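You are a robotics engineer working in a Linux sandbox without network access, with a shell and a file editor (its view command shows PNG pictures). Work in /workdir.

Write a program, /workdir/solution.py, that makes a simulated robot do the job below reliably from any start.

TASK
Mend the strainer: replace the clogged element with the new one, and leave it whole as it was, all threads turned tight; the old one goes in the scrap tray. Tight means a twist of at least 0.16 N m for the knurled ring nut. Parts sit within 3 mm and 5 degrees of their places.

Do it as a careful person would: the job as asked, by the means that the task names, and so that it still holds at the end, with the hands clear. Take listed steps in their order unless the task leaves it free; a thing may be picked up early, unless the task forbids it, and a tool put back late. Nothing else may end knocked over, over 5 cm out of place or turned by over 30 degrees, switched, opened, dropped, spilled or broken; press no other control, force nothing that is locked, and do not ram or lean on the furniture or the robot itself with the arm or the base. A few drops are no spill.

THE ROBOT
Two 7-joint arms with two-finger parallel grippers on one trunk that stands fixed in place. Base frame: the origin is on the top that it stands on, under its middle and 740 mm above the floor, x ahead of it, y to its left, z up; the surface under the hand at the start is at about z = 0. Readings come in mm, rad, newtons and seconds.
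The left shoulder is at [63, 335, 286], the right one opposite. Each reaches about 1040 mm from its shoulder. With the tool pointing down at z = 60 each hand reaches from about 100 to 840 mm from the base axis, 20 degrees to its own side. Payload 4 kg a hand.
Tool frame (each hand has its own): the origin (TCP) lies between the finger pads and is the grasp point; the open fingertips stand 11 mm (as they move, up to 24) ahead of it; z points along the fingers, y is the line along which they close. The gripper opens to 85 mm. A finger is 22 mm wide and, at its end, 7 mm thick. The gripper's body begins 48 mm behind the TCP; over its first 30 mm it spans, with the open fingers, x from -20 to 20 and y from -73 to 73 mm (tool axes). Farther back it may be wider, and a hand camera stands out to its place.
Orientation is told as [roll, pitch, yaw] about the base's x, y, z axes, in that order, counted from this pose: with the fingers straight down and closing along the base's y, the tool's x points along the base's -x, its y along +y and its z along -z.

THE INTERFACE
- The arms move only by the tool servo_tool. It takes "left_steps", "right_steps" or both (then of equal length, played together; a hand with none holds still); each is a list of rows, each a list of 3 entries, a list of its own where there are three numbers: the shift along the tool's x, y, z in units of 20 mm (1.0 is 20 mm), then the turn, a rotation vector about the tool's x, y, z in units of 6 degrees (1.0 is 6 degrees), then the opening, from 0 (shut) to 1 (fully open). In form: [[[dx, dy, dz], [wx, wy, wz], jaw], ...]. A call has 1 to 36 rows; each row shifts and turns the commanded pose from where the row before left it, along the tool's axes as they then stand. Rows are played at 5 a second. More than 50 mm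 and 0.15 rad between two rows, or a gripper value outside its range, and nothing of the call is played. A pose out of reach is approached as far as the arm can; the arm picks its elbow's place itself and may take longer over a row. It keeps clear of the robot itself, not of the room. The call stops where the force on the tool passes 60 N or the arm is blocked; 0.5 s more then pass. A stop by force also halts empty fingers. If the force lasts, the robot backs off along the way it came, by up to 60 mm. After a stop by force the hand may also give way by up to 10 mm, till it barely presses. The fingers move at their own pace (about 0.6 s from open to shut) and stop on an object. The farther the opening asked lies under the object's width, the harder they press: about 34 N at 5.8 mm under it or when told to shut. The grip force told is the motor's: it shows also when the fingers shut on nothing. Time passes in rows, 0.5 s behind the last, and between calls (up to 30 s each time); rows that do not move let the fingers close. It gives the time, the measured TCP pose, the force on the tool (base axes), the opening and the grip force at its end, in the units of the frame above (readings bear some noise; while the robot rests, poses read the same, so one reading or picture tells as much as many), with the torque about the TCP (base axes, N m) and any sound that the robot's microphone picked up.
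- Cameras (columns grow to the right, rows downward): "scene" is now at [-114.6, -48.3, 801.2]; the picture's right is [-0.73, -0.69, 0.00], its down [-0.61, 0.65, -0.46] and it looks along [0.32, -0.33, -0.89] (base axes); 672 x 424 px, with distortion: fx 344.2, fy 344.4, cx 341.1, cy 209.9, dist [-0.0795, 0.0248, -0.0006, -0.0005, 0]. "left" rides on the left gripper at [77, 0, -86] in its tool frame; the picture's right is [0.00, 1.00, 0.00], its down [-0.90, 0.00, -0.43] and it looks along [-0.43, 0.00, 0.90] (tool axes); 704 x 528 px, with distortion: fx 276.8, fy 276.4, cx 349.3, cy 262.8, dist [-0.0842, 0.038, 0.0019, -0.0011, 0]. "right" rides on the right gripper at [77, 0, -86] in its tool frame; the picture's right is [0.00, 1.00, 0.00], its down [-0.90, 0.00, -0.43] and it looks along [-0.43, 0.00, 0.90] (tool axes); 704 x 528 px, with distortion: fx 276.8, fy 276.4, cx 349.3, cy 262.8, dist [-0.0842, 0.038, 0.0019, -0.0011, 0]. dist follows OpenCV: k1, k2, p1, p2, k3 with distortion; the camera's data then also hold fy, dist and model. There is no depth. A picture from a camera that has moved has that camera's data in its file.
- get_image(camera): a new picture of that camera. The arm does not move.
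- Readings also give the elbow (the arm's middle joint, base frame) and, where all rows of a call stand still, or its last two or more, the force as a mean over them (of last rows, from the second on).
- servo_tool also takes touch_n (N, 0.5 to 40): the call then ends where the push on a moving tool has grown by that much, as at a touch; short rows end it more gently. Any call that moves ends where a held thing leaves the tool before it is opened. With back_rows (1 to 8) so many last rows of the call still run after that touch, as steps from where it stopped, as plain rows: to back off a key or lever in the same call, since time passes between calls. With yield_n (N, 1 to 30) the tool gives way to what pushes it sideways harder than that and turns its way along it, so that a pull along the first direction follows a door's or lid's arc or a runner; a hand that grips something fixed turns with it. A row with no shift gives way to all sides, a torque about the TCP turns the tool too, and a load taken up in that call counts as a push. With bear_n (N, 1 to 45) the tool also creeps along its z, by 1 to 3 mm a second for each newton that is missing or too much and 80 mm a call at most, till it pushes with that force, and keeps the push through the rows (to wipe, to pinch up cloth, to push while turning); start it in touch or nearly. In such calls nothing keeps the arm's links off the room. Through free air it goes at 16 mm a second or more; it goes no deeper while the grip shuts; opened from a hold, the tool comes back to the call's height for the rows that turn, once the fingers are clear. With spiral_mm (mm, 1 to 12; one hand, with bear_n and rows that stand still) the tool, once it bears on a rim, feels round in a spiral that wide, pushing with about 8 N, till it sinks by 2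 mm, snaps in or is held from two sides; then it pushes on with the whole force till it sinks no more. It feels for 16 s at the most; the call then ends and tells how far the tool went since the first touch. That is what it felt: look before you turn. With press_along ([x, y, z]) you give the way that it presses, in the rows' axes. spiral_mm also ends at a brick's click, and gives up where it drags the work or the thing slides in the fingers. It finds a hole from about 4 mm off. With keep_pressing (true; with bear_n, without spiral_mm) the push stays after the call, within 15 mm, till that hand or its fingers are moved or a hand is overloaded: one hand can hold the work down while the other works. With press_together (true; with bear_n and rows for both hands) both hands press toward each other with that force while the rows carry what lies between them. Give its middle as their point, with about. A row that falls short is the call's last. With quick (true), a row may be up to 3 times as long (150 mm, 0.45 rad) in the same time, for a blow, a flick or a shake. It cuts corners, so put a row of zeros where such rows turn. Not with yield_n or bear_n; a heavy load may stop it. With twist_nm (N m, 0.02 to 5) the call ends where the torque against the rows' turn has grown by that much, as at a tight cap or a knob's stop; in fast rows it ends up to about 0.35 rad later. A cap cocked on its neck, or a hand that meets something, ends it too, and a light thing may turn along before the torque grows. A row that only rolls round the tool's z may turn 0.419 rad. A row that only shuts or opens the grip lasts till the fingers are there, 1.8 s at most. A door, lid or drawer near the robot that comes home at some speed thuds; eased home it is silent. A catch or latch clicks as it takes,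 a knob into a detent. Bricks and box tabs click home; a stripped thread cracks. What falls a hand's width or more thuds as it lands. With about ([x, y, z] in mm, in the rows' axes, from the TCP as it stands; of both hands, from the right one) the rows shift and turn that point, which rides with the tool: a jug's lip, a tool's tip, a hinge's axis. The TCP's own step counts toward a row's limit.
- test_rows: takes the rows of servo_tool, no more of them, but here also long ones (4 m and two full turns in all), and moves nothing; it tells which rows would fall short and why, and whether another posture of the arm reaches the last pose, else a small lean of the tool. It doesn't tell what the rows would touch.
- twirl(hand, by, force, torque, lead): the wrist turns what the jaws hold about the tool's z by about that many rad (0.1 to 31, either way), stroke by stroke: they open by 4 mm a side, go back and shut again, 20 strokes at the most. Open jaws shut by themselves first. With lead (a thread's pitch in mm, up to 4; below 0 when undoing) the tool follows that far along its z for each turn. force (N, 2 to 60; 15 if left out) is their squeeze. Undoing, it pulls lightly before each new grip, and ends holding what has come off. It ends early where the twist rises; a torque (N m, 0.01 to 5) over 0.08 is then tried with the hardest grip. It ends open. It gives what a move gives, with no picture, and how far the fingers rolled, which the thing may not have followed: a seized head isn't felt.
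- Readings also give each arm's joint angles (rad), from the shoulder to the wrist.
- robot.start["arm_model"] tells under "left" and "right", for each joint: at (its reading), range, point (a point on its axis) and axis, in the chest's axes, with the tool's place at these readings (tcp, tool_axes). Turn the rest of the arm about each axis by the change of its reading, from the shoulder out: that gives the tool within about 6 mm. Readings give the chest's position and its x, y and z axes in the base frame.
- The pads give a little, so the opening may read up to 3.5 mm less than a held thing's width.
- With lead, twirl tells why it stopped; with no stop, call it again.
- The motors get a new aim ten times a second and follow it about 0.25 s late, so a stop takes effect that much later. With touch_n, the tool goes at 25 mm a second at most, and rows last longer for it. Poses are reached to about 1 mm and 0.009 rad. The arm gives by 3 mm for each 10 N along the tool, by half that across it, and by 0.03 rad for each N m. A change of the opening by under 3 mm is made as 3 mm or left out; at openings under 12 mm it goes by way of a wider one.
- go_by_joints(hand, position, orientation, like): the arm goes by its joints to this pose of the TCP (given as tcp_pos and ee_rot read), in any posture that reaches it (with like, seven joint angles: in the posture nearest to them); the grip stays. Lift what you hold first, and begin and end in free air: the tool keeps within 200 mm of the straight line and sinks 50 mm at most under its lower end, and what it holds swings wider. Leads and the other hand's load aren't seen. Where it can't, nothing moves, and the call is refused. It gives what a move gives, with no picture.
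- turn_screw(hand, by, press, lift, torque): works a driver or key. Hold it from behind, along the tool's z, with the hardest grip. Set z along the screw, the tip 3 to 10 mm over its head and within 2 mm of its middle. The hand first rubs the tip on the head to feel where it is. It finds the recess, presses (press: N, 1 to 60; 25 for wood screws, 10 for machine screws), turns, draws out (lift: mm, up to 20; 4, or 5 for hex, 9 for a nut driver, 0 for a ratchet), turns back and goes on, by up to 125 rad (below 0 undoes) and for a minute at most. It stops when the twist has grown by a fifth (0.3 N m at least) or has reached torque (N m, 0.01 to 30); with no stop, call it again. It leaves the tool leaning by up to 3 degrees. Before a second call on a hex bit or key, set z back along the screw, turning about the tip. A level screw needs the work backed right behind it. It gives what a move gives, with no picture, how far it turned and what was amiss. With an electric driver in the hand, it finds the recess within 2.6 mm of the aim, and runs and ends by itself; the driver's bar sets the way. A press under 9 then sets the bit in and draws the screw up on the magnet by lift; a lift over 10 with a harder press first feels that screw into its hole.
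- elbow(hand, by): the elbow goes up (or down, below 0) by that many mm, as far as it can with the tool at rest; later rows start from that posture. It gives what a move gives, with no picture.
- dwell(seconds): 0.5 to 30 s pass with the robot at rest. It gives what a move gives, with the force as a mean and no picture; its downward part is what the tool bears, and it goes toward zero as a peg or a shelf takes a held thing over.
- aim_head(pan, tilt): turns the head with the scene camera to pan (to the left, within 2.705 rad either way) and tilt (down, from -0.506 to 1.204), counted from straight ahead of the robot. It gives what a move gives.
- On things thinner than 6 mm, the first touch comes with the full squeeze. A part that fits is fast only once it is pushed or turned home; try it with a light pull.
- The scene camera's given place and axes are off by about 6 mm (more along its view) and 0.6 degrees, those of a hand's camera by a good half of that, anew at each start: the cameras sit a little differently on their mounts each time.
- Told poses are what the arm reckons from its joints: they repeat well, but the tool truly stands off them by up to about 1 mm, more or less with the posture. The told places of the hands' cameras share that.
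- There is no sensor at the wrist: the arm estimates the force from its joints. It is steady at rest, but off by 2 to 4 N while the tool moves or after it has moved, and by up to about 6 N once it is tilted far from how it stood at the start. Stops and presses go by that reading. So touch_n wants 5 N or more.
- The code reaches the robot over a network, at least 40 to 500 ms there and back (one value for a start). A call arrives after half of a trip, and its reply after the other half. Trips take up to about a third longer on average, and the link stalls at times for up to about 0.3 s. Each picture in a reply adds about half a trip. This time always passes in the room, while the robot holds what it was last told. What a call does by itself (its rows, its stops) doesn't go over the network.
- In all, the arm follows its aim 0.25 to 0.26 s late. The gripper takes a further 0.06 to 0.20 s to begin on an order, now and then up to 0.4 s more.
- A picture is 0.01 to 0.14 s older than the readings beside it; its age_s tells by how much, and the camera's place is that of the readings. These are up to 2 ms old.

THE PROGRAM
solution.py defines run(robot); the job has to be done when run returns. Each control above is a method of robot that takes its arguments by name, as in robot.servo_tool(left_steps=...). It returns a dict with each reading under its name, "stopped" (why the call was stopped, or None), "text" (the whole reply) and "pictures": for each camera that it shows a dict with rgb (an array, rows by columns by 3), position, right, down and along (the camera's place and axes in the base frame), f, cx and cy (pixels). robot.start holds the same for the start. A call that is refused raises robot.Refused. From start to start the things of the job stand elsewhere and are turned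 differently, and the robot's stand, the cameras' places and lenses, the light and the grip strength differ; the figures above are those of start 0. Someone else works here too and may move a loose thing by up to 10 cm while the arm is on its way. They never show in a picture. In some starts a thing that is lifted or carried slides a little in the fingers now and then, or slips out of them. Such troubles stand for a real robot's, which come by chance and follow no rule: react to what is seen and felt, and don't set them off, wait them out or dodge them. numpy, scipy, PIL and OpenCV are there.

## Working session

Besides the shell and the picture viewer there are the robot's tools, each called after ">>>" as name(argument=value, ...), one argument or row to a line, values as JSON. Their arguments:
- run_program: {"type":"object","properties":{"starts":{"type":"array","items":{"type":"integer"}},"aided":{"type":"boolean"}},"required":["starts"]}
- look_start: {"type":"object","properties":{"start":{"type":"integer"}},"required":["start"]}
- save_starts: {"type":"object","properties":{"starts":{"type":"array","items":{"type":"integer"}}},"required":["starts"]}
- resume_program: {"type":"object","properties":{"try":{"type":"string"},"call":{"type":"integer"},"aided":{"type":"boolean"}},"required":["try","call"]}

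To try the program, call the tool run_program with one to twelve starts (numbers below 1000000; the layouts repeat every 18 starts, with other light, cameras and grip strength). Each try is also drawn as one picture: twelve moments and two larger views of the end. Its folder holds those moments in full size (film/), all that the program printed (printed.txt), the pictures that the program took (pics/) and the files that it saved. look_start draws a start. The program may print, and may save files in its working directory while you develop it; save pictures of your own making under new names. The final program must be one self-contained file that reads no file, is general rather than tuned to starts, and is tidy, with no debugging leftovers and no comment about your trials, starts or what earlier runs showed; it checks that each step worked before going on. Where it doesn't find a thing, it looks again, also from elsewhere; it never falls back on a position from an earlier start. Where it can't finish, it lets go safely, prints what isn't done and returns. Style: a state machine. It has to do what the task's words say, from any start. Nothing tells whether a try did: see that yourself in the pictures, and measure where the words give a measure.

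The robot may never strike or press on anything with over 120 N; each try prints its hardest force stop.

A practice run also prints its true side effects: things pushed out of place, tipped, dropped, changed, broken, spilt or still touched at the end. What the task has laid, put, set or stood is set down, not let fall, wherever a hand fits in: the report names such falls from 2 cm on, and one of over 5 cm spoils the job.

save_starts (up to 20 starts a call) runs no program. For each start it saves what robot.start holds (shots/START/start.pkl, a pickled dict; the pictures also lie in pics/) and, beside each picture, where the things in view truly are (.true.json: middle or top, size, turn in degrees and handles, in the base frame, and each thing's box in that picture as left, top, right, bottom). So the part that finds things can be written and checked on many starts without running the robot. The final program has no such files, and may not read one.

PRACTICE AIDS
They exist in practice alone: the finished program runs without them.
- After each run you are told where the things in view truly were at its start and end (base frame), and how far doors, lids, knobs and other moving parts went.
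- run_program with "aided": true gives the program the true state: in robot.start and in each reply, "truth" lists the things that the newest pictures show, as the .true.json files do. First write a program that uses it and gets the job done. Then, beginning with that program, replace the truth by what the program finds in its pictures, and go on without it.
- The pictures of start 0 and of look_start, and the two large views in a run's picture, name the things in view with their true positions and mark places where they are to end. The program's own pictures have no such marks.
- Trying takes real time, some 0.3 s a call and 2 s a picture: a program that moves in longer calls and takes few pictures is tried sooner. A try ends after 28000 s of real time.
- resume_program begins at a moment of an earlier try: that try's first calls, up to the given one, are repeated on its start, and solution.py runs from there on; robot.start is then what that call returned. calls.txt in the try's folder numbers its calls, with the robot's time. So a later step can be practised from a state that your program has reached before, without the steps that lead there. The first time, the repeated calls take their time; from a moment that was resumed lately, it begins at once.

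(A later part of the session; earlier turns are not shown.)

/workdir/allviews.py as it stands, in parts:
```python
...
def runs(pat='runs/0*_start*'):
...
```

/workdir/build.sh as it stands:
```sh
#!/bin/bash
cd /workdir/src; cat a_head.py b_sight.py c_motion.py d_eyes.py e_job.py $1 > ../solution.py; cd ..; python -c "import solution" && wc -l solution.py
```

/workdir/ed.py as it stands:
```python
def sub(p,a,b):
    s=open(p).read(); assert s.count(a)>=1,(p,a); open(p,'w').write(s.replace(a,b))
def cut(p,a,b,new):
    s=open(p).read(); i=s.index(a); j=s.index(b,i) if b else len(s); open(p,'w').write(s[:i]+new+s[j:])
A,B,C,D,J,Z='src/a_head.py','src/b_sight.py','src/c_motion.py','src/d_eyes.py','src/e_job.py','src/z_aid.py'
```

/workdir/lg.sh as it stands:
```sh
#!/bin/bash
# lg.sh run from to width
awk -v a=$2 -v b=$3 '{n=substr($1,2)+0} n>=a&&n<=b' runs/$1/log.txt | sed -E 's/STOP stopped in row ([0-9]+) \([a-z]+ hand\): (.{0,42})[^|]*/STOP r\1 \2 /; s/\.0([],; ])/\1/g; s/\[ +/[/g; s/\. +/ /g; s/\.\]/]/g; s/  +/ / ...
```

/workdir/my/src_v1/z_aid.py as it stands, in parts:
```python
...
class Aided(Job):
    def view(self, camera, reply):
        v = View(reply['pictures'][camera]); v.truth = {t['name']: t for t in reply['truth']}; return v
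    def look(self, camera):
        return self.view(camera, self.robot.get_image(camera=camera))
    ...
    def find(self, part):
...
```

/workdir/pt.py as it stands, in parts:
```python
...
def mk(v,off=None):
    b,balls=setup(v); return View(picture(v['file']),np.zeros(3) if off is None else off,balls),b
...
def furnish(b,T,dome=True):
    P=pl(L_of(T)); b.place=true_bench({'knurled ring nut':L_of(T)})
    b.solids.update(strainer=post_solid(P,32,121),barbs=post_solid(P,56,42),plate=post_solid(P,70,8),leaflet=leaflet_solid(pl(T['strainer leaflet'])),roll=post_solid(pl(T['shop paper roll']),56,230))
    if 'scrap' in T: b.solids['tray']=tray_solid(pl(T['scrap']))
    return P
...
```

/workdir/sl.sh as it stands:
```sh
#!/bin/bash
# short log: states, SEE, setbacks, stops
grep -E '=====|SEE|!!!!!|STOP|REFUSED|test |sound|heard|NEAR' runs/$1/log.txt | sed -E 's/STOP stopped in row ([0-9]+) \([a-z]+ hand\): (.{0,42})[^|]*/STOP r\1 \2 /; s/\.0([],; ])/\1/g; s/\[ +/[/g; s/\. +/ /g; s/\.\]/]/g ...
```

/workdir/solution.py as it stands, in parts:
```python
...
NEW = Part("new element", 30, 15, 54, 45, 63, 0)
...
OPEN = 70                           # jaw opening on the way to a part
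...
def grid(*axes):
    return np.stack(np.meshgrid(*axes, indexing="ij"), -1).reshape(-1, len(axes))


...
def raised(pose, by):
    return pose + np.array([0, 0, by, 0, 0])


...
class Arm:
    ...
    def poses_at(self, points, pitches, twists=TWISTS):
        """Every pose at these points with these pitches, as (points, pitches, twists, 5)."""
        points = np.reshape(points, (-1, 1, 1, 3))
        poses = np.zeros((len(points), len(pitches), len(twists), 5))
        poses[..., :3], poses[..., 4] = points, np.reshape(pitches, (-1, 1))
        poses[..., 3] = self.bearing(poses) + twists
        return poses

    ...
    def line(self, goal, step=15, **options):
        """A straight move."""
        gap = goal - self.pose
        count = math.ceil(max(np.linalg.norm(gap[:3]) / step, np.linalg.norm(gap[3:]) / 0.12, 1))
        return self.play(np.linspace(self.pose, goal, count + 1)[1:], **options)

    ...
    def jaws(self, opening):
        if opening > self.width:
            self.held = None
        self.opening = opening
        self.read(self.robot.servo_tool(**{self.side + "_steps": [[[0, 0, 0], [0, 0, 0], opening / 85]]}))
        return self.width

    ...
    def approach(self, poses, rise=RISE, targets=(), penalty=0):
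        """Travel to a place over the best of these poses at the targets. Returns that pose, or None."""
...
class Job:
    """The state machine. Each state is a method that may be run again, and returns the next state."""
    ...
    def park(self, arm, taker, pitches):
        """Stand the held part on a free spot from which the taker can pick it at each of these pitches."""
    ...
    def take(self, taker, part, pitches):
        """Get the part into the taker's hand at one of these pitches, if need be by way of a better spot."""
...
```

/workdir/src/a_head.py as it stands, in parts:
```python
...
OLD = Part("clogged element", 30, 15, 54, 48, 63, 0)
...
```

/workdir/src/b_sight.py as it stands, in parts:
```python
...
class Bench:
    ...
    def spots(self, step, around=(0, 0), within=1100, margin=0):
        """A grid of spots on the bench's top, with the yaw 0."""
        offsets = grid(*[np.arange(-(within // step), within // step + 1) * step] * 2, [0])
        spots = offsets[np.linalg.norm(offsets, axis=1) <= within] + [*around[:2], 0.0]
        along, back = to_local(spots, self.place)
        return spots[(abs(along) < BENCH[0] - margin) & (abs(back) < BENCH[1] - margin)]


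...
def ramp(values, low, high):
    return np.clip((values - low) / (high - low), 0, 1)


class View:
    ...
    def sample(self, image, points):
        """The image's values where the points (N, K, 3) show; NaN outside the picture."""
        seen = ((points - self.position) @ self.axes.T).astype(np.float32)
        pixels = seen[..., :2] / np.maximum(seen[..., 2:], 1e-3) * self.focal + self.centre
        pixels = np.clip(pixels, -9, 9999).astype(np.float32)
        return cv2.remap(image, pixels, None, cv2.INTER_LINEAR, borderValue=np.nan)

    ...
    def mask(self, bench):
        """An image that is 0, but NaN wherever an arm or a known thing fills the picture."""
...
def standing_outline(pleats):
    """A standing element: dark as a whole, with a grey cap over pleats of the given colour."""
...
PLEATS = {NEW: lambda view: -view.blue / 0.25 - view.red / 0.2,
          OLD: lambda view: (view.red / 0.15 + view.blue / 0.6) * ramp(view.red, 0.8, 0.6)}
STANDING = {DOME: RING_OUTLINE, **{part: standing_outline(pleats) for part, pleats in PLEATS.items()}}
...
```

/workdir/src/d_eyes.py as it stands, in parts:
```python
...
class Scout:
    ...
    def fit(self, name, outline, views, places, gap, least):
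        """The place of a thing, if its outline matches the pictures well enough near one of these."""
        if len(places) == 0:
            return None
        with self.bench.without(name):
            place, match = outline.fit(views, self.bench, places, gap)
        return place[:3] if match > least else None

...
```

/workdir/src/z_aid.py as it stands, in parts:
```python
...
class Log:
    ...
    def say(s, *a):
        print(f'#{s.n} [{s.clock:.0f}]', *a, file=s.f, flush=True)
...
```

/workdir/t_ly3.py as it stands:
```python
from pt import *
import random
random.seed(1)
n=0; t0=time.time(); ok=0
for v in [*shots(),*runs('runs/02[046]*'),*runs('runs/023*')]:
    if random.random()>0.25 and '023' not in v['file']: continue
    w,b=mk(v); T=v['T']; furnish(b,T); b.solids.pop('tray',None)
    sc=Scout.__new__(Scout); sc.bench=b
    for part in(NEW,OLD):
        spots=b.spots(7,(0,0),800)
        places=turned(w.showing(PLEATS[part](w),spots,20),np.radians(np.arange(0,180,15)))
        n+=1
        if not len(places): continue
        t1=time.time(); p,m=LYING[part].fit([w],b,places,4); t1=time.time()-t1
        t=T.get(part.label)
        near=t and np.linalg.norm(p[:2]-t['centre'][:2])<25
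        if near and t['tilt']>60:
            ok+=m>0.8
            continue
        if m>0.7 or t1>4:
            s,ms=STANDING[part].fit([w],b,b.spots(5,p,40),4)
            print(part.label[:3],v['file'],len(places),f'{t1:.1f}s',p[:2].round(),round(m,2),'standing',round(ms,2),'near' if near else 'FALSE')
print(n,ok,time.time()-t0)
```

```bash
cd /workdir && python - <<'E'
from ed import *
sub(B,"* ramp(view.red, 0.8, 0.6)}","* ramp(view.light + view.red, -0.2, -0.6)}")
sub('t_ly3.py',"if m>0.7 or t1>4:","if m>0.65 and not near:")
E
./build.sh z_aid.py; timeout 570 python t_ly3.py; cat > t_st.py <<'E'
from pt import *
import random
random.seed(0)
old=standing_outline(lambda view: view.red / 0.15 + view.blue / 0.6); D=[]
for v in runs('runs/02[046]*'):
    t=v['seen'].get('clogged element')
    if not t or t['centre'][2]>29 or t['tilt']>5: continue
    w,b=mk(v); furnish(b,v['T'])
    if not np.isfinite(w.sample(w.mask(b),np.array(t['centre'])[None,None])).all(): continue
    sp=b.spots(5,t['centre'],40)
    (a,ma),(c,mc)=old.fit([w],b,sp,4),STANDING[OLD].fit([w],b,sp,4)
    D.append((ma,mc,np.linalg.norm(a[:2]-c[:2])))
D=np.array(D); print(len(D)); print(np.round(D[np.argsort(D[:,1]-D[:,0])][:6],2).tolist(), D[:,2].max(), (D[:,1]-D[:,0]).mean())
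E
python t_st.py
```

```text
1469 solution.py
clo runs/020_start11/pics/468_right.png 612 0.2s [ 689. -310.] 0.72 standing 0.43 FALSE
clo runs/024_start29/pics/497_right.png 576 0.2s [ 657. -287.] 0.77 standing 0.48 FALSE
new runs/026_start17/pics/044_left.png 912 0.2s [ 161. -412.] 0.79 standing 0.91 FALSE
clo runs/026_start17/pics/635_left.png 1272 0.2s [ 632. -328.] 0.68 standing 0.31 FALSE
564 60 93.86789083480835
128
[[0.76, 0.74, 0.12], [0.83, 0.81, 0.25], [0.66, 0.64, 0.0], [0.62, 0.61, 0.12], [0.9, 0.88, 0.28], [0.81, 0.79, 0.28]] 1.2747548783981961 -0.001517800209285416
```

```bash
cd /workdir && cat > src/tail_lay.txt <<'E'

def tip(job, part, pitch):
    arm, scout = job.left, job.scout
    job.take(arm, part, [0])
    for p in (pitch, -pitch):
        spots = grid([-40, 0, 40], [-40, 0, 40], [48]) + [*arm.pose[:2], 0]
        pose = arm.approach(arm.poses_at(spots, [p]), 30)
        if pose is not None: break
    else:
        LOG.say('SEE no tip pose'); job.park(arm, arm, [0]); return
    arm.line(pose); arm.jaws(OPEN); LOG.dwell(seconds=2); arm.line(raised(pose, 100))
    job.last_seen[part] = pose[:2]
    scout.look('left'); LOG.say('SEE tipped', LOG.truth[part.label])
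_fit_new = Job.fit_new
TIPPED = []
def _fit(self):
    for part in (OLD, NEW):
        if part not in TIPPED:
            TIPPED.append(part); tip(self, part, 0.7); self.find(part)
    return _fit_new(self)
Job.fit_new = _fit
E
cat src/z_aid.py src/tail_lay.txt | sed 's/^def _fit(self):/def _fitn(self):/; s/^Job.fit_new = _fit$/Job.fit_new = _fitn/' > src/z_lay.py; ./build.sh z_lay.py; tail -8 solution.py
```

```text
1490 solution.py
_fit_new = Job.fit_new
TIPPED = []
def _fitn(self):
    for part in (OLD, NEW):
        if part not in TIPPED:
            TIPPED.append(part); tip(self, part, 0.7); self.find(part)
    return _fit_new(self)
Job.fit_new = _fitn
```

>>> run_program(
  starts=[1,2,3,13],
  aided=true,
)

```text
start 1: the program ran to its end; ended at 776 s after 602 calls; force stops 0; side effects: none; picture: runs/027_start1/film.png
truly, at the start (base frame, mm): new element middle [205.0, -72.0, 27.0], turned -112.0 degrees; clear strainer dome middle [168.0, -185.0, 89.0], turned -45.0 degrees; knurled ring nut middle [168.0, -185.0, 57.0], turned -45.0 degrees; clogged element middle [168.0, -185.0, 90.0], turned -45.0 degrees; scrap top [839.0, -250.0, 4.0], turned 48.0 degrees; shop paper roll middle [508.0, -581.0, 115.0], turned 49.0 degrees; strainer leaflet middle [491.0, -143.0, 133.0], turned -50.0 degrees
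truly, at the end (base frame, mm): new element middle [169.0, -186.0, 90.0], turned -108.0 degrees; clear strainer dome middle [169.0, -185.0, 89.0], turned -45.0 degrees; knurled ring nut middle [168.0, -185.0, 57.0], turned 61.0 degrees; clogged element middle [837.0, -257.0, 19.0], turned -43.0 degrees
Setback while trying to fit the new element: the left arm was stopped on its way: it fell short.
The strainer is mended, and the clogged element is in the scrap tray.

start 2: the program ran to its end; ended at 830 s after 435 calls; force stops 0; side effects: none; picture: runs/027_start2/film.png
truly, at the start (base frame, mm): new element middle [235.0, -380.0, 27.0], turned 130.0 degrees; clear strainer dome middle [168.0, -185.0, 89.0], turned -45.0 degrees; knurled ring nut middle [168.0, -185.0, 57.0], turned -45.0 degrees; clogged element middle [168.0, -185.0, 90.0], turned -45.0 degrees; shop paper roll middle [508.0, -581.0, 115.0], turned 49.0 degrees; strainer leaflet middle [531.0, -111.0, 133.0], turned -40.0 degrees
truly, at the end (base frame, mm): new element middle [169.0, -186.0, 90.0], turned 116.0 degrees; clear strainer dome middle [169.0, -186.0, 89.0], turned -45.0 degrees; knurled ring nut middle [168.0, -185.0, 57.0], turned 61.0 degrees; clogged element middle [160.0, -66.0, 15.0], turned -74.0 degrees
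Setback while trying to put the clogged element in the scrap tray: neither hand can get at the clogged element.
Setback while trying to put the clogged element in the scrap tray: neither hand can get at the clogged element.
Setback while trying to put the clogged element in the scrap tray: neither hand can get at the clogged element.
Setback while trying to put the clogged element in the scrap tray: neither hand can get at the clogged element.
Setback while trying to put the clogged element in the scrap tray: neither hand can get at the clogged element.
Setback while trying to put the clogged element in the scrap tray: neither hand can get at the clogged element.
Setback while trying to put the clogged element in the scrap tray: neither hand can get at the clogged element.
Not done: put the clogged element in the scrap tray.

start 3: the program ran to its end; ended at 895 s after 447 calls; force stops 0; side effects: none; picture: runs/027_start3/film.png
truly, at the start (base frame, mm): new element middle [323.0, -349.0, 27.0], turned -159.0 degrees; clear strainer dome middle [204.0, -221.0, 89.0], turned -45.0 degrees; knurled ring nut middle [204.0, -221.0, 57.0], turned -45.0 degrees; clogged element middle [204.0, -221.0, 90.0], turned -45.0 degrees; scrap top [869.0, -346.0, 4.0], turned 57.0 degrees; shop paper roll middle [543.0, -616.0, 115.0], turned 49.0 degrees; strainer leaflet middle [492.0, -201.0, 133.0], turned -25.0 degrees
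truly, at the end (base frame, mm): new element middle [204.0, -221.0, 90.0], turned -160.0 degrees; clear strainer dome middle [203.0, -221.0, 89.0], turned -36.0 degrees; knurled ring nut middle [204.0, -221.0, 57.0], turned -105.0 degrees; clogged element middle [867.0, -345.0, 31.0], turned -50.0 degrees; scrap top [869.0, -346.0, 4.0], turned 57.0 degrees
Setback while trying to fit the new element: the left arm was stopped on its way: stopped in row 6 (left hand): the arm was blocked (upper arm on something outside); the commanded pose is now the measured one.
Setback while trying to fit the new element: the left arm was stopped on its way: stopped in row 2 (left hand): the arm was blocked (upper arm on something outside); the commanded pose is now the measured one.
Setback while trying to fit the new element: the new element did not find its seat.
The strainer is mended, and the clogged element is in the scrap tray.

start 13: the program ran to its end; ended at 569 s after 683 calls; force stops 0; side effects: fs element is still touched; picture: runs/027_start13/film.png
truly, at the start (base frame, mm): new element middle [272.0, -135.0, 27.0], turned -5.0 degrees; clear strainer dome middle [168.0, -185.0, 89.0], turned -45.0 degrees; knurled ring nut middle [168.0, -185.0, 57.0], turned -45.0 degrees; clogged element middle [168.0, -185.0, 90.0], turned -45.0 degrees; scrap top [817.0, -362.0, 4.0], turned 82.0 degrees; shop paper roll middle [508.0, -581.0, 115.0], turned 49.0 degrees; strainer leaflet middle [527.0, -113.0, 133.0], turned -60.0 degrees
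truly, at the end (base frame, mm): new element middle [303.0, 108.0, 406.0], turned 0.0 degrees; clear strainer dome middle [248.0, -345.0, 32.0], turned -41.0 degrees; knurled ring nut middle [248.0, -345.0, 8.0], turned 65.0 degrees; clogged element middle [155.0, -21.0, 15.0], turned -56.0 degrees
Setback while trying to fit the new element: there is no free spot for the new element.
Setback while trying to fit the new element: there is no free spot for the new element.
Setback while trying to fit the new element: there is no free spot for the new element.
Setback while trying to fit the new element: there is no free spot for the new element.
Setback while trying to fit the new element: there is no free spot for the new element.
Setback while trying to fit the new element: there is no free spot for the new element.
Setback while trying to fit the new element: there is no free spot for the new element.
Not done: fit the new element; put back the dome and the ring nut; tighten the ring nut; find the scrap tray; put the clogged element in the scrap tray.
```

```bash
cd /workdir; for s in 1 2; do echo "== $s"; ./sl.sh 027_start$s 200 | sed -n '/SEE tipped/,$p' | grep -v "STOP r.* the force\|test \|False \[" | head -42; done
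```

```text
== 1
#171 [282] SEE tipped {'name': 'clogged element', 'centre': [307, -157, 15], 'size': [30, 30, 54], 'yaw': 28, 'tilt': 90, 'foot_top_z': [-2, 33]}
#172 [282] SEE see_part clogged element True [0.25, 0.24, 0.99] [307.5 -160.8] err [0.5 -3.8] lie 2.0328426885494437
#177 [287] SEE see_part new element True [0.76, 0.47] [204.4 -71.9] err [-0.6 0.1] lie None
#180 [291] SEE see_part new element True [0.72, 0.41] [204.5 -72.5] err [-0.5 -0.5] lie None
#185 [297] LNEAR wall 20 as185 4 [164.7, -32.6, 78.6] [0.002, 0.7, 1.126] F [-1.2, 0.5, 1.5] Tz -0.01 w 29.6 g 29.7 q3 -0.866 
#186 [300] SEE elbow left [368.1, 291.1, 569.2] -> [271.8, 197.9, 623.9] [164, -32.3, 78] [0, 0.7, 1.131] None
#191 [307] SEE tipped {'name': 'new element', 'centre': [172, -20, 15], 'size': [30, 30, 54], 'yaw': 155, 'tilt': 90, 'foot_top_z': [-6, 36]}
#192 [307] SEE see_part new element True [0.18, 0.2, 0.95] [169.9 -22.9] err [-2.1 -2.9] lie 1.0984912293997238
#192 [307] ===== FIT_NEW
#193 [307] SEE see_part dome True [0.69] [329.8 -265.9] err [1.8 -0.9] lie None
#193 [307] SEE see_part clogged element True [0.49, 0.2, 0.69] [315 -166.6] err [8 -9.6] lie None
#198 [315] SEE see_part new element True [0.23, 0.23, 0.97] [168.8 -19.9] err [-3.2 0.1] lie 1.1856904823450385
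#222 [337] SEE see_part new element True [0.26, 0.25, 1] [183.7 -30.5] err [-4.3 0.5] lie 1.2258608545140417
#226 [340] SEE see_part new element True [0.19, 0.19, 0.99] [183.8 -30.7] err [-4.2 0.3] lie 1.2463783257952923
#253 [362] SEE see_part new element True [0.25, 0.25, 1] [184.6 -30 ] err [-4.4 -0 ] lie 1.2258608545140417
#257 [365] SEE see_part new element True [0.21, 0.21, 0.99] [187.3 -30.5] err [-1.7 -0.5] lie 1.1745671763109151
#283 [383] !!!!! Setback('the left arm was stopped on its way: it fell short')
#283 [383] ===== FIT_NEW
#284 [383] SEE see_part dome True [0.68] [329.9 -265.8] err [1.9 -0.8] lie None
#340 [392] SEE elbow left [48, -21, 518.1] -> [95, 6, 552.8] [174.1, -32.4, 80.4] [0.003, -0.522, 2.342] None
#348 [406] SEE elbow left [-17.1, 39, 580] -> [51.1, 67.8, 615] [177.7, -45.9, 133.6] [0.002, -0.319, 1.691] None
#351 [410] SEE elbow left [-32.1, 84.1, 615] -> [19.1, 109.1, 642.1] [168.2, -26.1, 90.9] [0.005, -0.002, 2.346] None
#352 [410] SEE see_part new element True [0.78, 0.45] [169.6 -25.9] err [-1.4 2.1] lie None
#355 [414] SEE see_part new element True [0.63, 0.31, 0.45] [169.6 -26.4] err [-1.4 1.6] lie None
#364 [423] SEE elbow left [-37, 58, 592] -> [9, 81.1, 621] [172.2, -111.6, 137.5] [0, -0.028, 2.173] None
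#370 [434] L as-140 3 {'bear_n': 8, 'spiral_mm': 4} [167.1, -183.1, 108.2] [0.002, 0.003, 1.777] F [-1.5, 1.7, 1.3] Tz -0.13 w 30 g 29.7 q3 0.869 STOP r3 it sank and bears again, or is held from t 
#380 [447] SEE feel_top 117.2
#380 [447] ===== FIT_DOME
#386 [452] SEE see_part dome True [1] [325.3 -263.3] err [-2.7 1.7] lie None
#388 [453] SEE see_part dome True [1] [325.6 -262.8] err [-2.4 2.2] lie None
#391 [456] SEE see_part dome True [1] [325.8 -263.5] err [-2.2 1.5] lie None
#401 [479] L as-143 3 {'bear_n': 8, 'spiral_mm': 4} [166.9, -182.1, 107.9] [0.002, 0.014, 1.77] F [-1.2, -0.8, 2.1] Tz -0.08 w 44.1 g 29.5 q3 0.881 STOP r3 it sank and bears again, or is held from t 
#411 [491] SEE feel_top 121.3
#411 [491] ===== TIGHTEN
#444 [497] SEE sweep [-1 2]
#487 [613] L as-41 15 {'twist_nm': 0.3} [164.8, -183.4, 78.2] [0.003, 0.009, -0.225] F [-0.4, 1.8, 2.2] Tz -0.14 w 58.1 g 17 q3 0.271 STOP r13 the torque grew by the amount asked; the c 
#502 [629] SEE bears_twist False undone 6.8
#509 [647] L as-54 15 {'twist_nm': 0.3} [169.1, -183.9, 77] [0.005, 0, 0.068] F [-0.6, 0.8, 1.6] Tz -0.25 w 58.1 g 17.9 q3 0.346 STOP r11 the torque grew by the amount asked; the c 
#524 [662] SEE bears_twist True undone 1.8
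#534 [672] SEE bears_twist True undone 1.8
#537 [678] ===== FIND_TRAY
#541 [683] SEE elbow left [-1.1, 175, 672.1] -> [23, 250.9, 698.2] [300.8, 106.6, 418.9] [0, 0, 2.395] None
== 2
#170 [336] SEE tipped {'name': 'clogged element', 'centre': [160, -66, 15], 'size': [30, 30, 54], 'yaw': -74, 'tilt': 90, 'foot_top_z': [-6, 36]}
#171 [336] SEE see_part clogged element True [0.23, 0.19, 1] [156.2 -67.4] err [-3.8 -1.4] lie 0.29663876318463417
#181 [356] SEE calibrate None [0.84, 0.95, 0.81] plate [167.6 -185.8] err [-160.4 79.2] yaw 61.1 leaf [529.6 -110 ] err [-1.4 1 ] yaw -0.5 roll [506.4 -579.6] err [-1.6 1.4] yaw -49 [-1.6 0.7 2.4]
#187 [370] SEE see_part new element True [0.92, 0.72] [234.6 -379.8] err [-0.4 0.2] lie None
#190 [374] SEE see_part new element True [0.86, 0.62] [235 -379.5] err [0 0.5] lie None
#209 [408] SEE see_part new element True [0.76, 0.45] [229.2 -345.8] err [0.2 -0.8] lie None
#212 [414] SEE see_part new element True [0.66, 0.32] [229 -345.7] err [-0 -0.7] lie None
#221 [429] SEE tipped {'name': 'new element', 'centre': [201, -382, 15], 'size': [30, 30, 54], 'yaw': 119, 'tilt': 90, 'foot_top_z': [-2, 32]}
#222 [429] SEE see_part new element True [0.22, 0.22, 1] [197.2 -383 ] err [-3.8 -1 ] lie 0.5163370090645789
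#222 [429] ===== FIT_NEW
#223 [429] SEE see_part dome True [0.71] [329.6 -264.4] err [1.6 0.6] lie None
#223 [429] SEE see_part clogged element True [0.44, 0.25, 0.88] [154.9 -65.9] err [-5.1 0.1] lie 0.2966387631846341
#228 [439] SEE see_part new element True [0.23, 0.05, 0.98] [196 -382.6] err [-5 -0.6] lie 0.5009489056036411
#252 [485] SEE elbow left [180.8, 38.9, 564] -> [80.1, 58.8, 608.1] [7.7, -165.6, 90.2] [-0.004, -0.002, 0.258] None
#253 [485] SEE see_part new element True [0.82, 0.5] [6.1 -166.2] err [-0.9 -0.2] lie None
#256 [489] SEE see_part new element True [0.71, 0.39] [6.7 -166.8] err [-0.3 -0.8] lie None
#275 [522] SEE feel_top 117.4
#275 [522] ===== FIT_DOME
#276 [522] SEE see_part clogged element True [0.48, 0.93] [155.4 -67.1] err [-4.6 -1.1] lie 0.2658625562627584
#281 [528] SEE see_part dome True [1] [328.1 -265.6] err [0.1 -0.6] lie None
#284 [532] SEE see_part dome True [0.99] [328.1 -265.6] err [0.1 -0.6] lie None
#303 [567] SEE feel_top 121.5
#303 [567] ===== TIGHTEN
#310 [575] SEE sweep [-1 2]
#337 [653] L as15 15 {'twist_nm': 0.3} [168.2, -185.6, 78.4] [-0.007, -0.003, 1.492] F [-0.5, 0.8, -0.1] Tz -0.09 w 58 g 15.8 q3 -0.054 STOP r4 the torque grew by the amount asked; the c 
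#352 [673] SEE bears_twist False undone 20.8
#379 [747] L as23 15 {'twist_nm': 0.3} [168, -186.5, 78.1] [-0.007, 0.002, 1.583] F [-0.4, -1.7, 0.2] Tz -0.31 w 58 g 15.8 q3 -0.094 STOP r4 the torque grew by the amount asked; the c 
#394 [767] SEE bears_twist True undone 2.1
#408 [785] SEE bears_twist True undone 2.1
#411 [790] ===== FIND_TRAY
#424 [810] SEE see_tray True [1] [823.4 -283.8] err [0.4 2.2] yaw 0.3
#428 [816] SEE see_tray True [0.96] [823.1 -285.6] err [0.1 0.4] yaw 0.5
#429 [816] SEE tray_is_filled False
#429 [816] ===== SCRAP_OLD
#429 [816] !!!!! Setback('neither hand can get at the clogged element')
#429 [816] ===== SCRAP_OLD
#429 [816] !!!!! Setback('neither hand can get at the clogged element')
#429 [816] ===== SCRAP_OLD
#429 [816] !!!!! Setback('neither hand can get at the clogged element')
#429 [816] ===== SCRAP_OLD
#429 [816] !!!!! Setback('neither hand can get at the clogged element')
#429 [816] ===== SCRAP_OLD
```

```bash
cd /workdir && for s in 3 13; do echo "== $s"; ./sl.sh 027_start$s 200 | sed -n '/SEE tipped/,$p' | grep -v "STOP r.* the force\|test \|False \[" | head -42; done; grep "test " runs/027_start13/log.txt | tail -100 | sed -E 's/.*\(row [0-9]+: ([^;]*);.*/\1/' | sort | uniq -c
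```

```text
== 3
== 13
#167 [305] SEE tipped {'name': 'clogged element', 'centre': [155, -21, 15], 'size': [30, 30, 54], 'yaw': -56, 'tilt': 90, 'foot_top_z': [-3, 33]}
#168 [305] SEE see_part clogged element True [0.2, 0.2, 1] [152.4 -22.2] err [-2.6 -1.2] lie 0.5667661168742072
#173 [311] SEE see_part new element True [0.8, 0.5] [271.4 -135.9] err [-0.6 -0.9] lie None
#176 [315] SEE see_part new element True [0.66, 0.33] [270.5 -136.6] err [-1.5 -1.6] lie None
#181 [323] SEE elbow left [345.2, 218.1, 574] -> [329.8, 199, 581] [271.4, -95.8, 77.5] [0, 0.702, 0.827] None
#182 [324] LNEAR leaflet 29 as75 2 [271.4, -95.8, 48.1] [0, 0.703, 0.829] F [1.6, -0.4, 1.6] Tz -0.04 w 30.1 g 25 q3 -0.326 
#183 [325] LNEAR leaflet 30 as76 1 [271.6, -95.8, 47.9] [-0.002, 0.701, 0.827] F [1.7, -0.5, 1.8] Tz -0.05 w 70.1 g 0 q3 -0.326 
#186 [330] SEE tipped {'name': 'new element', 'centre': [280, -90, 15], 'size': [30, 30, 54], 'yaw': -45, 'tilt': 90, 'foot_top_z': [-6, 36]}
#187 [330] SEE see_part new element True [0.16, 0.16, 1] [279.1 -92.6] err [-0.9 -2.6] lie 0.7915937305744647
#187 [330] ===== FIT_NEW
#188 [330] SEE see_part dome True [0.57] [250.2 -343.4] err [2.2 1.6] lie None
#194 [340] SEE see_part new element True [0.19, 0.19, 1] [278.2 -90.6] err [-1.8 -0.6] lie 0.7915937305744646
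#212 [368] SEE see_part new element True [0.25, 0.25, 1] [323.3 -210.3] err [-2.7 -2.3] lie 0.8582755122385288
#218 [376] SEE see_part new element True [0.2, 0.2, 1] [325 -210.7] err [-1 -2.7] lie 0.8172405696760278
#280 [387] !!!!! Setback('there is no free spot for the new element')
#280 [387] ===== FIT_NEW
#281 [387] SEE see_part clogged element True [0.41, 0.84] [152.4 -22.5] err [-2.6 -1.5] lie 0.5872835881554576
#281 [387] SEE see_part dome True [0.57] [250.2 -343.4] err [2.2 1.6] lie None
#337 [387] !!!!! Setback('there is no free spot for the new element')
#337 [387] ===== FIT_NEW
#338 [387] SEE see_part clogged element True [0.41, 0.82] [152.4 -22.5] err [-2.6 -1.5] lie 0.5872835881554577
#338 [387] SEE see_part dome True [0.57] [249.8 -343.4] err [1.8 1.6] lie None
#394 [387] !!!!! Setback('there is no free spot for the new element')
#394 [387] ===== FIT_NEW
#395 [387] SEE see_part clogged element True [0.41, 0.83] [152 -22.5] err [-3 -1.5] lie 0.6026716916163956
#395 [387] SEE see_part dome True [0.56] [249.8 -343.4] err [1.8 1.6] lie None
#451 [387] !!!!! Setback('there is no free spot for the new element')
#451 [387] ===== FIT_NEW
#452 [387] SEE see_part clogged element True [0.41, 0.82] [152.4 -22.5] err [-2.6 -1.5] lie 0.5872835881554577
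#452 [387] SEE see_part dome True [0.57] [250.2 -343.4] err [2.2 1.6] lie None
#508 [387] !!!!! Setback('there is no free spot for the new element')
#508 [387] ===== FIT_NEW
#509 [387] SEE see_part clogged element True [0.42, 0.84] [152.4 -22.5] err [-2.6 -1.5] lie 0.5872835881554577
#509 [387] SEE see_part dome True [0.56] [250 -343] err [2 2] lie None
#565 [387] !!!!! Setback('there is no free spot for the new element')
#565 [387] ===== FIT_NEW
#566 [387] SEE see_part clogged element True [0.42, 0.83] [152.1 -22.5] err [-2.9 -1.5] lie 0.5872835881554577
#566 [387] SEE see_part dome True [0.58] [249.8 -343.4] err [1.8 1.6] lie None
#622 [387] !!!!! Setback('there is no free spot for the new element')
#683 [569] SEE memory MB 216
    100 the arm would meet the robot's body
```

```bash
cd /workdir && ./sl.sh 027_start3 200 | sed -n '/FIT_NEW/,$p' | grep -v "STOP r.* the force\|False \[" | head -40; grep -n "===== PULL_OLD" runs/027_start3/log.txt;  awk '/cpu/{c++} c>=5' runs/027_start3/log.txt | head -32 | cut -c1-190
```

```text
#171 [350] ===== FIT_NEW
#172 [350] SEE see_part dome True [0.76] [203.1 -36.8] err [-0.9 3.2] lie None
#172 [350] SEE see_part new element True [0.77] [324.6 -346.2] err [1.6 2.8] lie None
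#189 [402] !!!!! Setback('the new element did not find its seat')
#189 [402] ===== FIT_NEW
#190 [402] SEE see_part dome True [0.76] [202.8 -36.8] err [-1.2 3.2] lie None
#201 [423] SEE calibrate None [0.77, 0.75, 0.66] plate [202.9 -220.1] err [-1.1 -180.1] yaw 58.9 leaf [490.4 -197.6] err [-1.6 3.4] yaw 0.4 roll [542.8 -615.7] err [-0.2 0.3] yaw -49 [0.6 2.3 3.6]
#206 [434] SEE see_part new element True [0.78, 0.48] [322.1 -347.6] err [-0.9 1.4] lie None
#209 [439] SEE see_part new element True [0.73, 0.38] [321 -348.1] err [-2 0.9] lie None
#228 [473] SEE see_part new element True [0.83, 0.47] [321.8 -318.9] err [-0.2 1.1] lie None
#231 [478] SEE see_part new element True [0.73, 0.34] [321.6 -318.7] err [-0.4 1.3] lie None
#250 [512] SEE feel_top 117.2
#250 [512] ===== FIT_DOME
#251 [512] SEE see_part clogged element True [0.58] [46.2 -176.3] err [-2.8 2.7] lie None
#251 [512] SEE see_part dome True [0.8] [202.9 -37.2] err [-1.1 2.8] lie None
#256 [518] SEE see_part dome True [0.96] [203.3 -38.9] err [-0.7 1.1] lie None
#259 [523] SEE see_part dome True [0.92] [203.2 -38.6] err [-0.8 1.4] lie None
#278 [559] SEE feel_top 121.2
#278 [559] ===== TIGHTEN
#285 [568] SEE sweep [-1 2]
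#328 [685] L as0 15 {'twist_nm': 0.3} [203.9, -219.9, 78.3] [-0.002, 0.002, 1.415] F [1.3, 0.4, -0.8] Tz 0.16 w 57.9 g 18 q3 0.031 STOP r5 the torque grew by the amount asked; the c 
#343 [706] SEE bears_twist False undone 11.6
#358 [743] L as-19 15 {'twist_nm': 0.3} [203.5, -219.8, 78] [-0.004, 0, 1.916] F [0.3, 1.1, -0.3] Tz 0.02 w 57.6 g 17.3 q3 0.148 STOP r3 the torque grew by the amount asked; the c 
#373 [764] SEE bears_twist True undone 2.4
#387 [784] SEE bears_twist True undone 2.4
#390 [789] ===== FIND_TRAY
#403 [810] SEE see_tray True [1] [870 -344.4] err [1 1.6] yaw -0.5
#407 [815] SEE see_tray True [0.98] [868.8 -344.4] err [-0.2 1.6] yaw -0.5
#408 [815] SEE tray_is_filled False
#408 [815] ===== SCRAP_OLD
#418 [836] SEE see_part clogged element True [0.9] [48.6 -179.4] err [-0.4 -0.4] lie None
#420 [838] SEE see_part clogged element True [0.91] [48.2 -179.3] err [-0.8 -0.3] lie None
#423 [843] SEE see_part clogged element True [0.91] [48.3 -179.2] err [-0.7 -0.2] lie None
#435 [868] SEE see_tray True [0.86] [869.1 -344.7] err [0.1 1.3] yaw -0.4
#441 [882] SEE tray_is_filled True
#441 [882] ===== CLEAR
#447 [895] SEE memory MB 228
145:#140 [298] ===== PULL_OLD
#158 [332] ----- cpu 1.7
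#159 [333] L as3 1  [282.3, 40.2, 92.7] [-0.002, 0.0, 1.025] F [0.6, 0.2, -1.6] Tz 0.16 w 70.4 g 0.2 q3 0.016   | 
#161 [335] L as3 1  [282.3, 40.2, 92.7] [-0.002, 0.0, 1.025] F [0.6, 0.2, -1.7] Tz 0.15 w 70.4 g 0.0 q3 0.016   | 
#162 [335] pic left | 
#162 [335] SEE see_part clogged element True [0.89, 0.59] [281.1  39.8] err [-0.9 -0.2] lie None
#163 [337] L as4 1  [280.7, 40.4, 92.7] [-0.002, 0.0, 1.025] F [1.2, -0.5, -1.2] Tz 0.14 w 70.4 g 0.0 q3 0.016   | 
#164 [340] L as5 9 {'touch_n': 12} [279.9, 40.3, 47.7] [0.0, 0.0, 1.016] F [0.9, -0.2, -0.4] Tz 0.15 w 70.4 g 0.0 q3 0.003   | 
#165 [340] pic left | 
#165 [340] SEE see_part clogged element True [0.92, 0.5] [281.7  41.1] err [-0.3  1.1] lie None
#166 [342] L as5 1  [280.1, 40.0, 48.2] [-0.002, 0.0, 1.016] F [0.9, -0.3, 0.0] Tz 0.12 w 29.6 g 25.8 q3 0.003   | new [ 323. -349.   27.] y-159 t0; cle [203. -40.  32.] y-29 t0; knu [204. -
#167 [344] L as7 6  [280.6, 39.8, 93.2] [-0.002, 0.0, 1.018] F [0.5, -0.3, -1.7] Tz 0.12 w 29.6 g 25.6 q3 -0.003   | new [ 323. -349.   27.] y-159 t0; cle [203. -40.  32.] y-29 t0; knu [204.
#169 [347] LNEAR wall -6 as128 6  [245.4, 74.0, 79.1] [-0.007, 0.573, 0.975] F [2.0, 1.4, -1.2] Tz 0.07 w 29.6 g 25.4 q3 -0.663 STOP stopped in row 6 (left hand): the arm was blocked (upper 
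#171 [350] LNEAR wall 6 as117 3  [239.8, 72.0, 81.5] [-0.023, 0.581, 0.939] F [0.4, 0.6, -0.1] Tz 0.17 w 29.6 g 25.8 q3 -0.618 STOP stopped in row 2 (left hand): the arm was blocked (upper a
#171 [350] ===== FIT_NEW
#172 [350] pic scene | 
#172 [350] SEE see_part dome True [0.76] [203.1 -36.8] err [-0.9  3.2] lie None
#172 [350] SEE see_part new element True [0.77] [ 324.6 -346.2] err [1.6 2.8] lie None
#174 [355] L as55 7  [181.7, 23.8, 142.3] [-0.002, 0.296, 0.47] F [0.3, 1.1, -0.9] Tz 0.17 w 29.6 g 26.0 q3 -0.426   | new [ 323. -349.   27.] y-159 t0; cle [203. -40.  32.] y-29 t0; knu [20
#175 [357] L as53 7  [201.0, -113.6, 151.9] [0.002, 0.128, 0.234] F [0.5, 0.0, -1.2] Tz 0.0 w 29.6 g 26.3 q3 -0.321   | new [ 323. -349.   27.] y-159 t0; cle [203. -40.  32.] y-29 t0; knu [2
#176 [359] L as47 6  [202.2, -221.0, 139.6] [0.005, -0.002, 0.136] F [-0.3, 1.0, -0.5] Tz 0.19 w 29.6 g 26.5 q3 -0.269   | new [ 323. -349.   27.] y-159 t0; cle [203. -40.  32.] y-29 t0; knu
#177 [360] L as48 1  [202.3, -220.6, 138.9] [0.005, 0.0, 0.136] F [0.3, 1.2, -0.8] Tz 0.16 w 29.6 g 25.5 q3 -0.269   | new [ 323. -349.   27.] y-159 t0; cle [203. -40.  32.] y-29 t0; knu [20
#178 [362] L as48 2 {'touch_n': 8} [203.3, -220.1, 132.7] [-0.003, 0.004, 0.136] F [-0.1, 0.4, -1.5] Tz 0.29 w 29.6 g 26.1 q3 -0.272   | new [ 323. -349.   27.] y-159 t0; cle [203. -40.  32.
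#179 [365] L as50 14 {'touch_n': 6} [202.8, -220.1, 111.2] [-0.003, 0.004, 0.136] F [0.8, -0.6, 1.6] Tz 0.18 w 29.6 g 26.0 q3 -0.271 STOP stopped in row 12 (left hand): the force on the tool
#180 [367] L as50 6 {'touch_n': 6} [202.8, -220.1, 111.2] [-0.003, 0.004, 0.136] F [1.0, -0.3, 1.6] Tz 0.2 w 29.6 g 26.0 q3 -0.272 STOP stopped in row 4 (left hand): the force on the tool ch
#181 [384] L as52 3 {'bear_n': 8, 'spiral_mm': 4} [201.6, -219.6, 111.3] [-0.023, -0.019, 0.141] F [12.8, -8.1, 5.1] Tz 0.13 w 29.6 g 25.7 q3 -0.279  ['the left tool went since the first tou
#182 [386] L as54 5  [191.0, -214.7, 132.8] [0.023, 0.021, 0.134] F [0.5, -1.0, -1.9] Tz 0.01 w 30.4 g 25.5 q3 -0.311   | new [ 323. -349.   27.] y-159 t0; cle [203. -40.  32.] y-29 t0; knu 
#184 [389] L as54 6  [118.8, -158.1, 116.9] [0.024, 0.003, 0.222] F [-0.1, -0.8, -1.5] Tz 0.07 w 30.4 g 26.4 q3 -0.298   | new [ 323. -349.   27.] y-159 t0; cle [203. -40.  32.] y-29 t0; knu
#185 [392] L as71 6  [32.1, -173.4, 91.5] [0.014, 0.028, -0.152] F [2.3, 0.9, -0.4] Tz 0.17 w 30.4 g 25.8 q3 -0.379   | new [ 323. -349.   27.] y-159 t0; cle [203. -40.  32.] y-29 t0; knu [2
#186 [397] L as70 22 {'touch_n': 6} [41.2, -178.7, 50.8] [0.01, 0.011, -0.153] F [0.6, -0.1, 0.3] Tz 0.25 w 30.1 g 25.8 q3 -0.351 STOP stopped in row 19 (left hand): the force on the tool ch
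#187 [398] L as70 6 {'touch_n': 6} [41.1, -178.7, 50.8] [0.01, 0.011, -0.153] F [0.7, 0.2, 0.3] Tz 0.24 w 30.1 g 25.9 q3 -0.351 STOP stopped in row 3 (left hand): the force on the tool chang
#188 [400] L as70 1  [41.1, -178.7, 50.7] [0.01, 0.012, -0.153] F [0.7, 0.0, 0.1] Tz 0.24 w 53.6 g 0.1 q3 -0.351   | new [ 323. -349.   27.] y-159 t0; cle [203. -40.  32.] y-29 t0; knu [204.
#189 [402] L as71 5  [41.0, -179.6, 93.1] [0.009, 0.013, -0.152] F [0.4, -0.3, -0.7] Tz -0.07 w 53.6 g 0.1 q3 -0.382   | 
```

```bash
cd /workdir && ./lg.sh 027_start13 194 240 250 | cut -c1-230
```

```text
#194 [340] pic left | 
#194 [340] SEE see_part new element True [0.19, 0.19, 1] [278.2 -90.6] err [-1.8 -0.6] lie 0.7915937305744646
#196 [343] L as30 5 [316.7, -130.6, 148.6] [-0.002, -0.002, -0.229] F [0.6, -0.4, -1.1] Tz 0 w 70.1 g 0.1 q3 -0.161 | 
#197 [345] L as6 5 [294.8, -109, 107.9] [0.002, 0, 0.339] F [0.2, 0.7, 0.4] Tz 0.02 w 70.1 g 0.1 q3 0 | 
#198 [346] L as-12 4 [277.8, -91, 74.8] [0.004, 0, 0.794] F [-0.1, 0.3, 0.4] Tz 0.05 w 70.1 g 0.1 q3 0.105 | 
#199 [350] L as-13 12 {'touch_n': 10} [278.2, -90.3, 29.2] [0.004, 0, 0.791] F [0, 1, -0.2] Tz 0.16 w 70.1 g 0 q3 0.105 | 
#200 [351] L as-13 1 [278.4, -90.4, 29.5] [-0.002, 0, 0.791] F [-0.4, 1.3, 0.8] Tz 0.09 w 29.4 g 25.2 q3 0.105 | new [279 -89 15] y-45 t90; cle [248 -345 32] y-41 t0; knu [248 -345 8] y65 t0; clo [155 -21 15] y-56 t90
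#201 [353] L as-13 6 [278.2, -90.6, 74.5] [0, 0, 0.791] F [-0.6, 0.3, -2.6] Tz 0 w 29.4 g 25.2 q3 0.108 | new [279 -89 60] y-45 t90; cle [248 -345 32] y-41 t0; knu [248 -345 8] y65 t0; clo [155 -21 15] y-56 t90
#203 [355] L as-16 4 [305.6, -158.3, 74.4] [0.002, -0.002, 0.808] F [-0.6, 0.5, -0.6] Tz 0.06 w 29.4 g 24.8 q3 0.131 | new [307 -157 60] y-44 t90; cle [248 -345 32] y-41 t0; knu [248 -345 8] y65 t0; clo [155 -21 15] y-56 t90
#204 [356] L as-14 3 [324.5, -208.8, 74.8] [0.002, -0.002, 0.827] F [-0.3, 0.2, -1.4] Tz 0.02 w 29.4 g 25 q3 0.129 | new [326 -207 60] y-43 t90; cle [248 -345 32] y-41 t0; knu [248 -345 8] y65 t0; clo [155 -21 15] y-56 t90
#205 [361] L as-17 22 {'touch_n': 6} [325, -209.2, 29.7] [0, 0, 0.826] F [0.9, 1.6, 0.8] Tz 0.1 w 29.4 g 24.9 q3 0.134 STOP r21 the force on the tool changed by as much a | new [326 -208 15] y-43 t90; cle [248 -345 32] y-41 t0; kn
#206 [363] L as-17 4 {'touch_n': 6} [325.1, -209.3, 29.7] [0, -0.002, 0.826] F [0.9, 1, 0.1] Tz 0.09 w 29.4 g 24.8 q3 0.133 STOP r3 the force on the tool changed by as much a | 
#207 [364] L as-17 1 [325.1, -209.3, 29.7] [0, -0.002, 0.826] F [0.9, 0.8, -0.1] Tz 0.1 w 54.2 g 0.1 q3 0.133 | 
#208 [366] L as-15 5 [324.6, -208.8, 75.7] [-0.002, 0, 0.826] F [-1.4, 1.1, -2.5] Tz 0.03 w 54.2 g 0 q3 0.129 | 
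#209 [367] L as-16 1 [324.7, -208.8, 74.6] [0, 0, 0.826] F [-1, 0.7, -1.7] Tz 0.06 w 70.4 g 0 q3 0.129 | 
#211 [368] L as-14 1 [328.9, -204.7, 90.5] [-0.002, 0, 0.826] F [-0.6, 0, -2.5] Tz 0.03 w 70.4 g 0 q3 0.127 | 
#212 [368] pic left | 
#212 [368] SEE see_part new element True [0.25, 0.25, 1] [323.3 -210.3] err [-2.7 -2.3] lie 0.8582755122385288
#213 [370] L as-14 1 [328.7, -204.8, 90.2] [0, 0, 0.826] F [-0.6, -0.1, -2.4] Tz 0.03 w 70.4 g 0 q3 0.127 | 
#215 [372] L as-41 6 [305.9, -207.6, 124] [0, 0.004, 1.522] F [0.5, 0, -2.6] Tz -0.05 w 70.4 g 0.1 q3 0.307 | 
#216 [374] L as-67 6 [284.2, -208.9, 157.3] [0, 0.004, 2.208] F [0.8, -0.6, -1.9] Tz -0.03 w 70.4 g 0 q3 0.49 | 
#217 [376] L as-88 6 [263.5, -210, 190.8] [0.003, -0.002, 2.892] F [0.2, 0.1, -0.9] Tz -0.07 w 70.4 g 0 q3 0.665 | 
#218 [376] pic left | 
#218 [376] SEE see_part new element True [0.2, 0.2, 1] [325 -210.7] err [-1 -2.7] lie 0.8172405696760278
#220 [379] L as-86 5 [296.1, -210.1, 131.6] [-0.002, -0.263, -2.852] F [0.2, -0.4, -0.7] Tz -0.01 w 70.4 g 0 q3 0.616 | 
#221 [381] L as-93 5 [329.8, -205.5, 74] [0.005, -0.528, -2.326] F [0.5, 0.6, -0.2] Tz 0.02 w 70.4 g 0 q3 0.545 | 
#222 [384] L as-94 12 {'touch_n': 10} [329.8, -205.3, 28.5] [0.005, -0.526, -2.328] F [1.1, 0, 1.2] Tz -0.2 w 70.4 g 0.1 q3 0.525 | 
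#223 [385] L as-94 1 [329.9, -205.4, 28.7] [0.005, -0.525, -2.33] F [1.3, -0.1, 1.1] Tz -0.22 w 30.1 g 24.9 q3 0.525 | new [327 -209 15] y-43 t90; cle [248 -345 32] y-41 t0; knu [248 -345 8] y65 t0; clo [155 -21 15] y-56 t90
#224 [387] L as-92 6 [329.5, -205.7, 73.9] [0.005, -0.524, -2.33] F [-0.7, 0.6, -2.6] Tz -0.08 w 30.1 g 24.7 q3 0.545 | new [326 -209 60] y-43 t90; cle [248 -345 32] y-41 t0; knu [248 -345 8] y65 t0; clo [155 -21 15] y-56 t90
#225 [387] test left hand would fall short: row 31, 33, 34 (row 31: the arm would meet the robot's body; short by 9 mm and 0.035 rad; another posture of the arm reaches the last pose)
#226 [387] test left hand would fall short: row 31, 33 (row 31: the arm would meet the robot's body; short by 8 mm and 0.035 rad; another posture of the arm reaches the last pose)
#227 [387] test left hand would fall short: row 31, 33, 34 (row 31: the arm would meet the robot's body; short by 7 mm and 0.017 rad; another posture of the arm reaches the last pose)
#228 [387] test left hand would fall short: row 31, 33, 34 (row 31: the arm would meet the robot's body; short by 9 mm and 0.035 rad; another posture of the arm reaches the last pose)
#229 [387] test left hand would fall short: row 32 (row 32: the arm would meet the robot's body; short by 21 mm and 0.017 rad; another posture of the arm reaches the last pose)
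#230 [387] test left hand would fall short: row 32 (row 32: the arm would meet the robot's body; short by 12 mm and 0.017 rad; another posture of the arm reaches the last pose)
#231 [387] test left hand would fall short: row 32 (row 32: the arm would meet the robot's body; short by 12 mm and 0.017 rad; another posture of the arm reaches the last pose)
#232 [387] test left hand would fall short: row 32 (row 32: the arm would meet the robot's body; short by 24 mm and 0.035 rad; another posture of the arm reaches the last pose)
#233 [387] test left hand would fall short: row 30, 32, 33, 34 (row 30: the arm would meet the robot's body; short by 8 mm and 0.035 rad; another posture of the arm reaches the last pose)
#234 [387] test left hand would fall short: row 30, 32, 33, 34 (row 30: the arm would meet the robot's body; short by 18 mm and 0.07 rad; another posture of the arm reaches the last pose)
#235 [387] test left hand would fall short: row 30, 32, 33, 34 (row 30: the arm would meet the robot's body; short by 7 mm and 0.017 rad; another posture of the arm reaches the last pose)
#236 [387] test left hand would fall short: row 29, 31, 32, 33, 34 (row 29: the arm would meet the robot's body; short by 17 mm and 0.07 rad; another posture of the arm reaches the last pose)
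#237 [387] test left hand would fall short: row 29, 31, 32, 33, 34 (row 29: the arm would meet the robot's body; short by 12 mm and 0.07 rad; another posture of the arm reaches the last pose)
#238 [387] test left hand would fall short: row 29, 31, 32, 33, 34 (row 29: the arm would meet the robot's body; short by 9 mm and 0.035 rad; another posture of the arm reaches the last pose)
#239 [387] test left hand would fall short: row 30, 31, 32, 33, 34 (row 30: the arm would meet the robot's body; short by 19 mm and 0.07 rad; another posture of the arm reaches the last pose)
#240 [387] test left hand would fall short: row 30, 31, 32, 33, 34 (row 30: the arm would meet the robot's body; short by 23 mm and 0.052 rad; another posture of the arm reaches the last pose)
```

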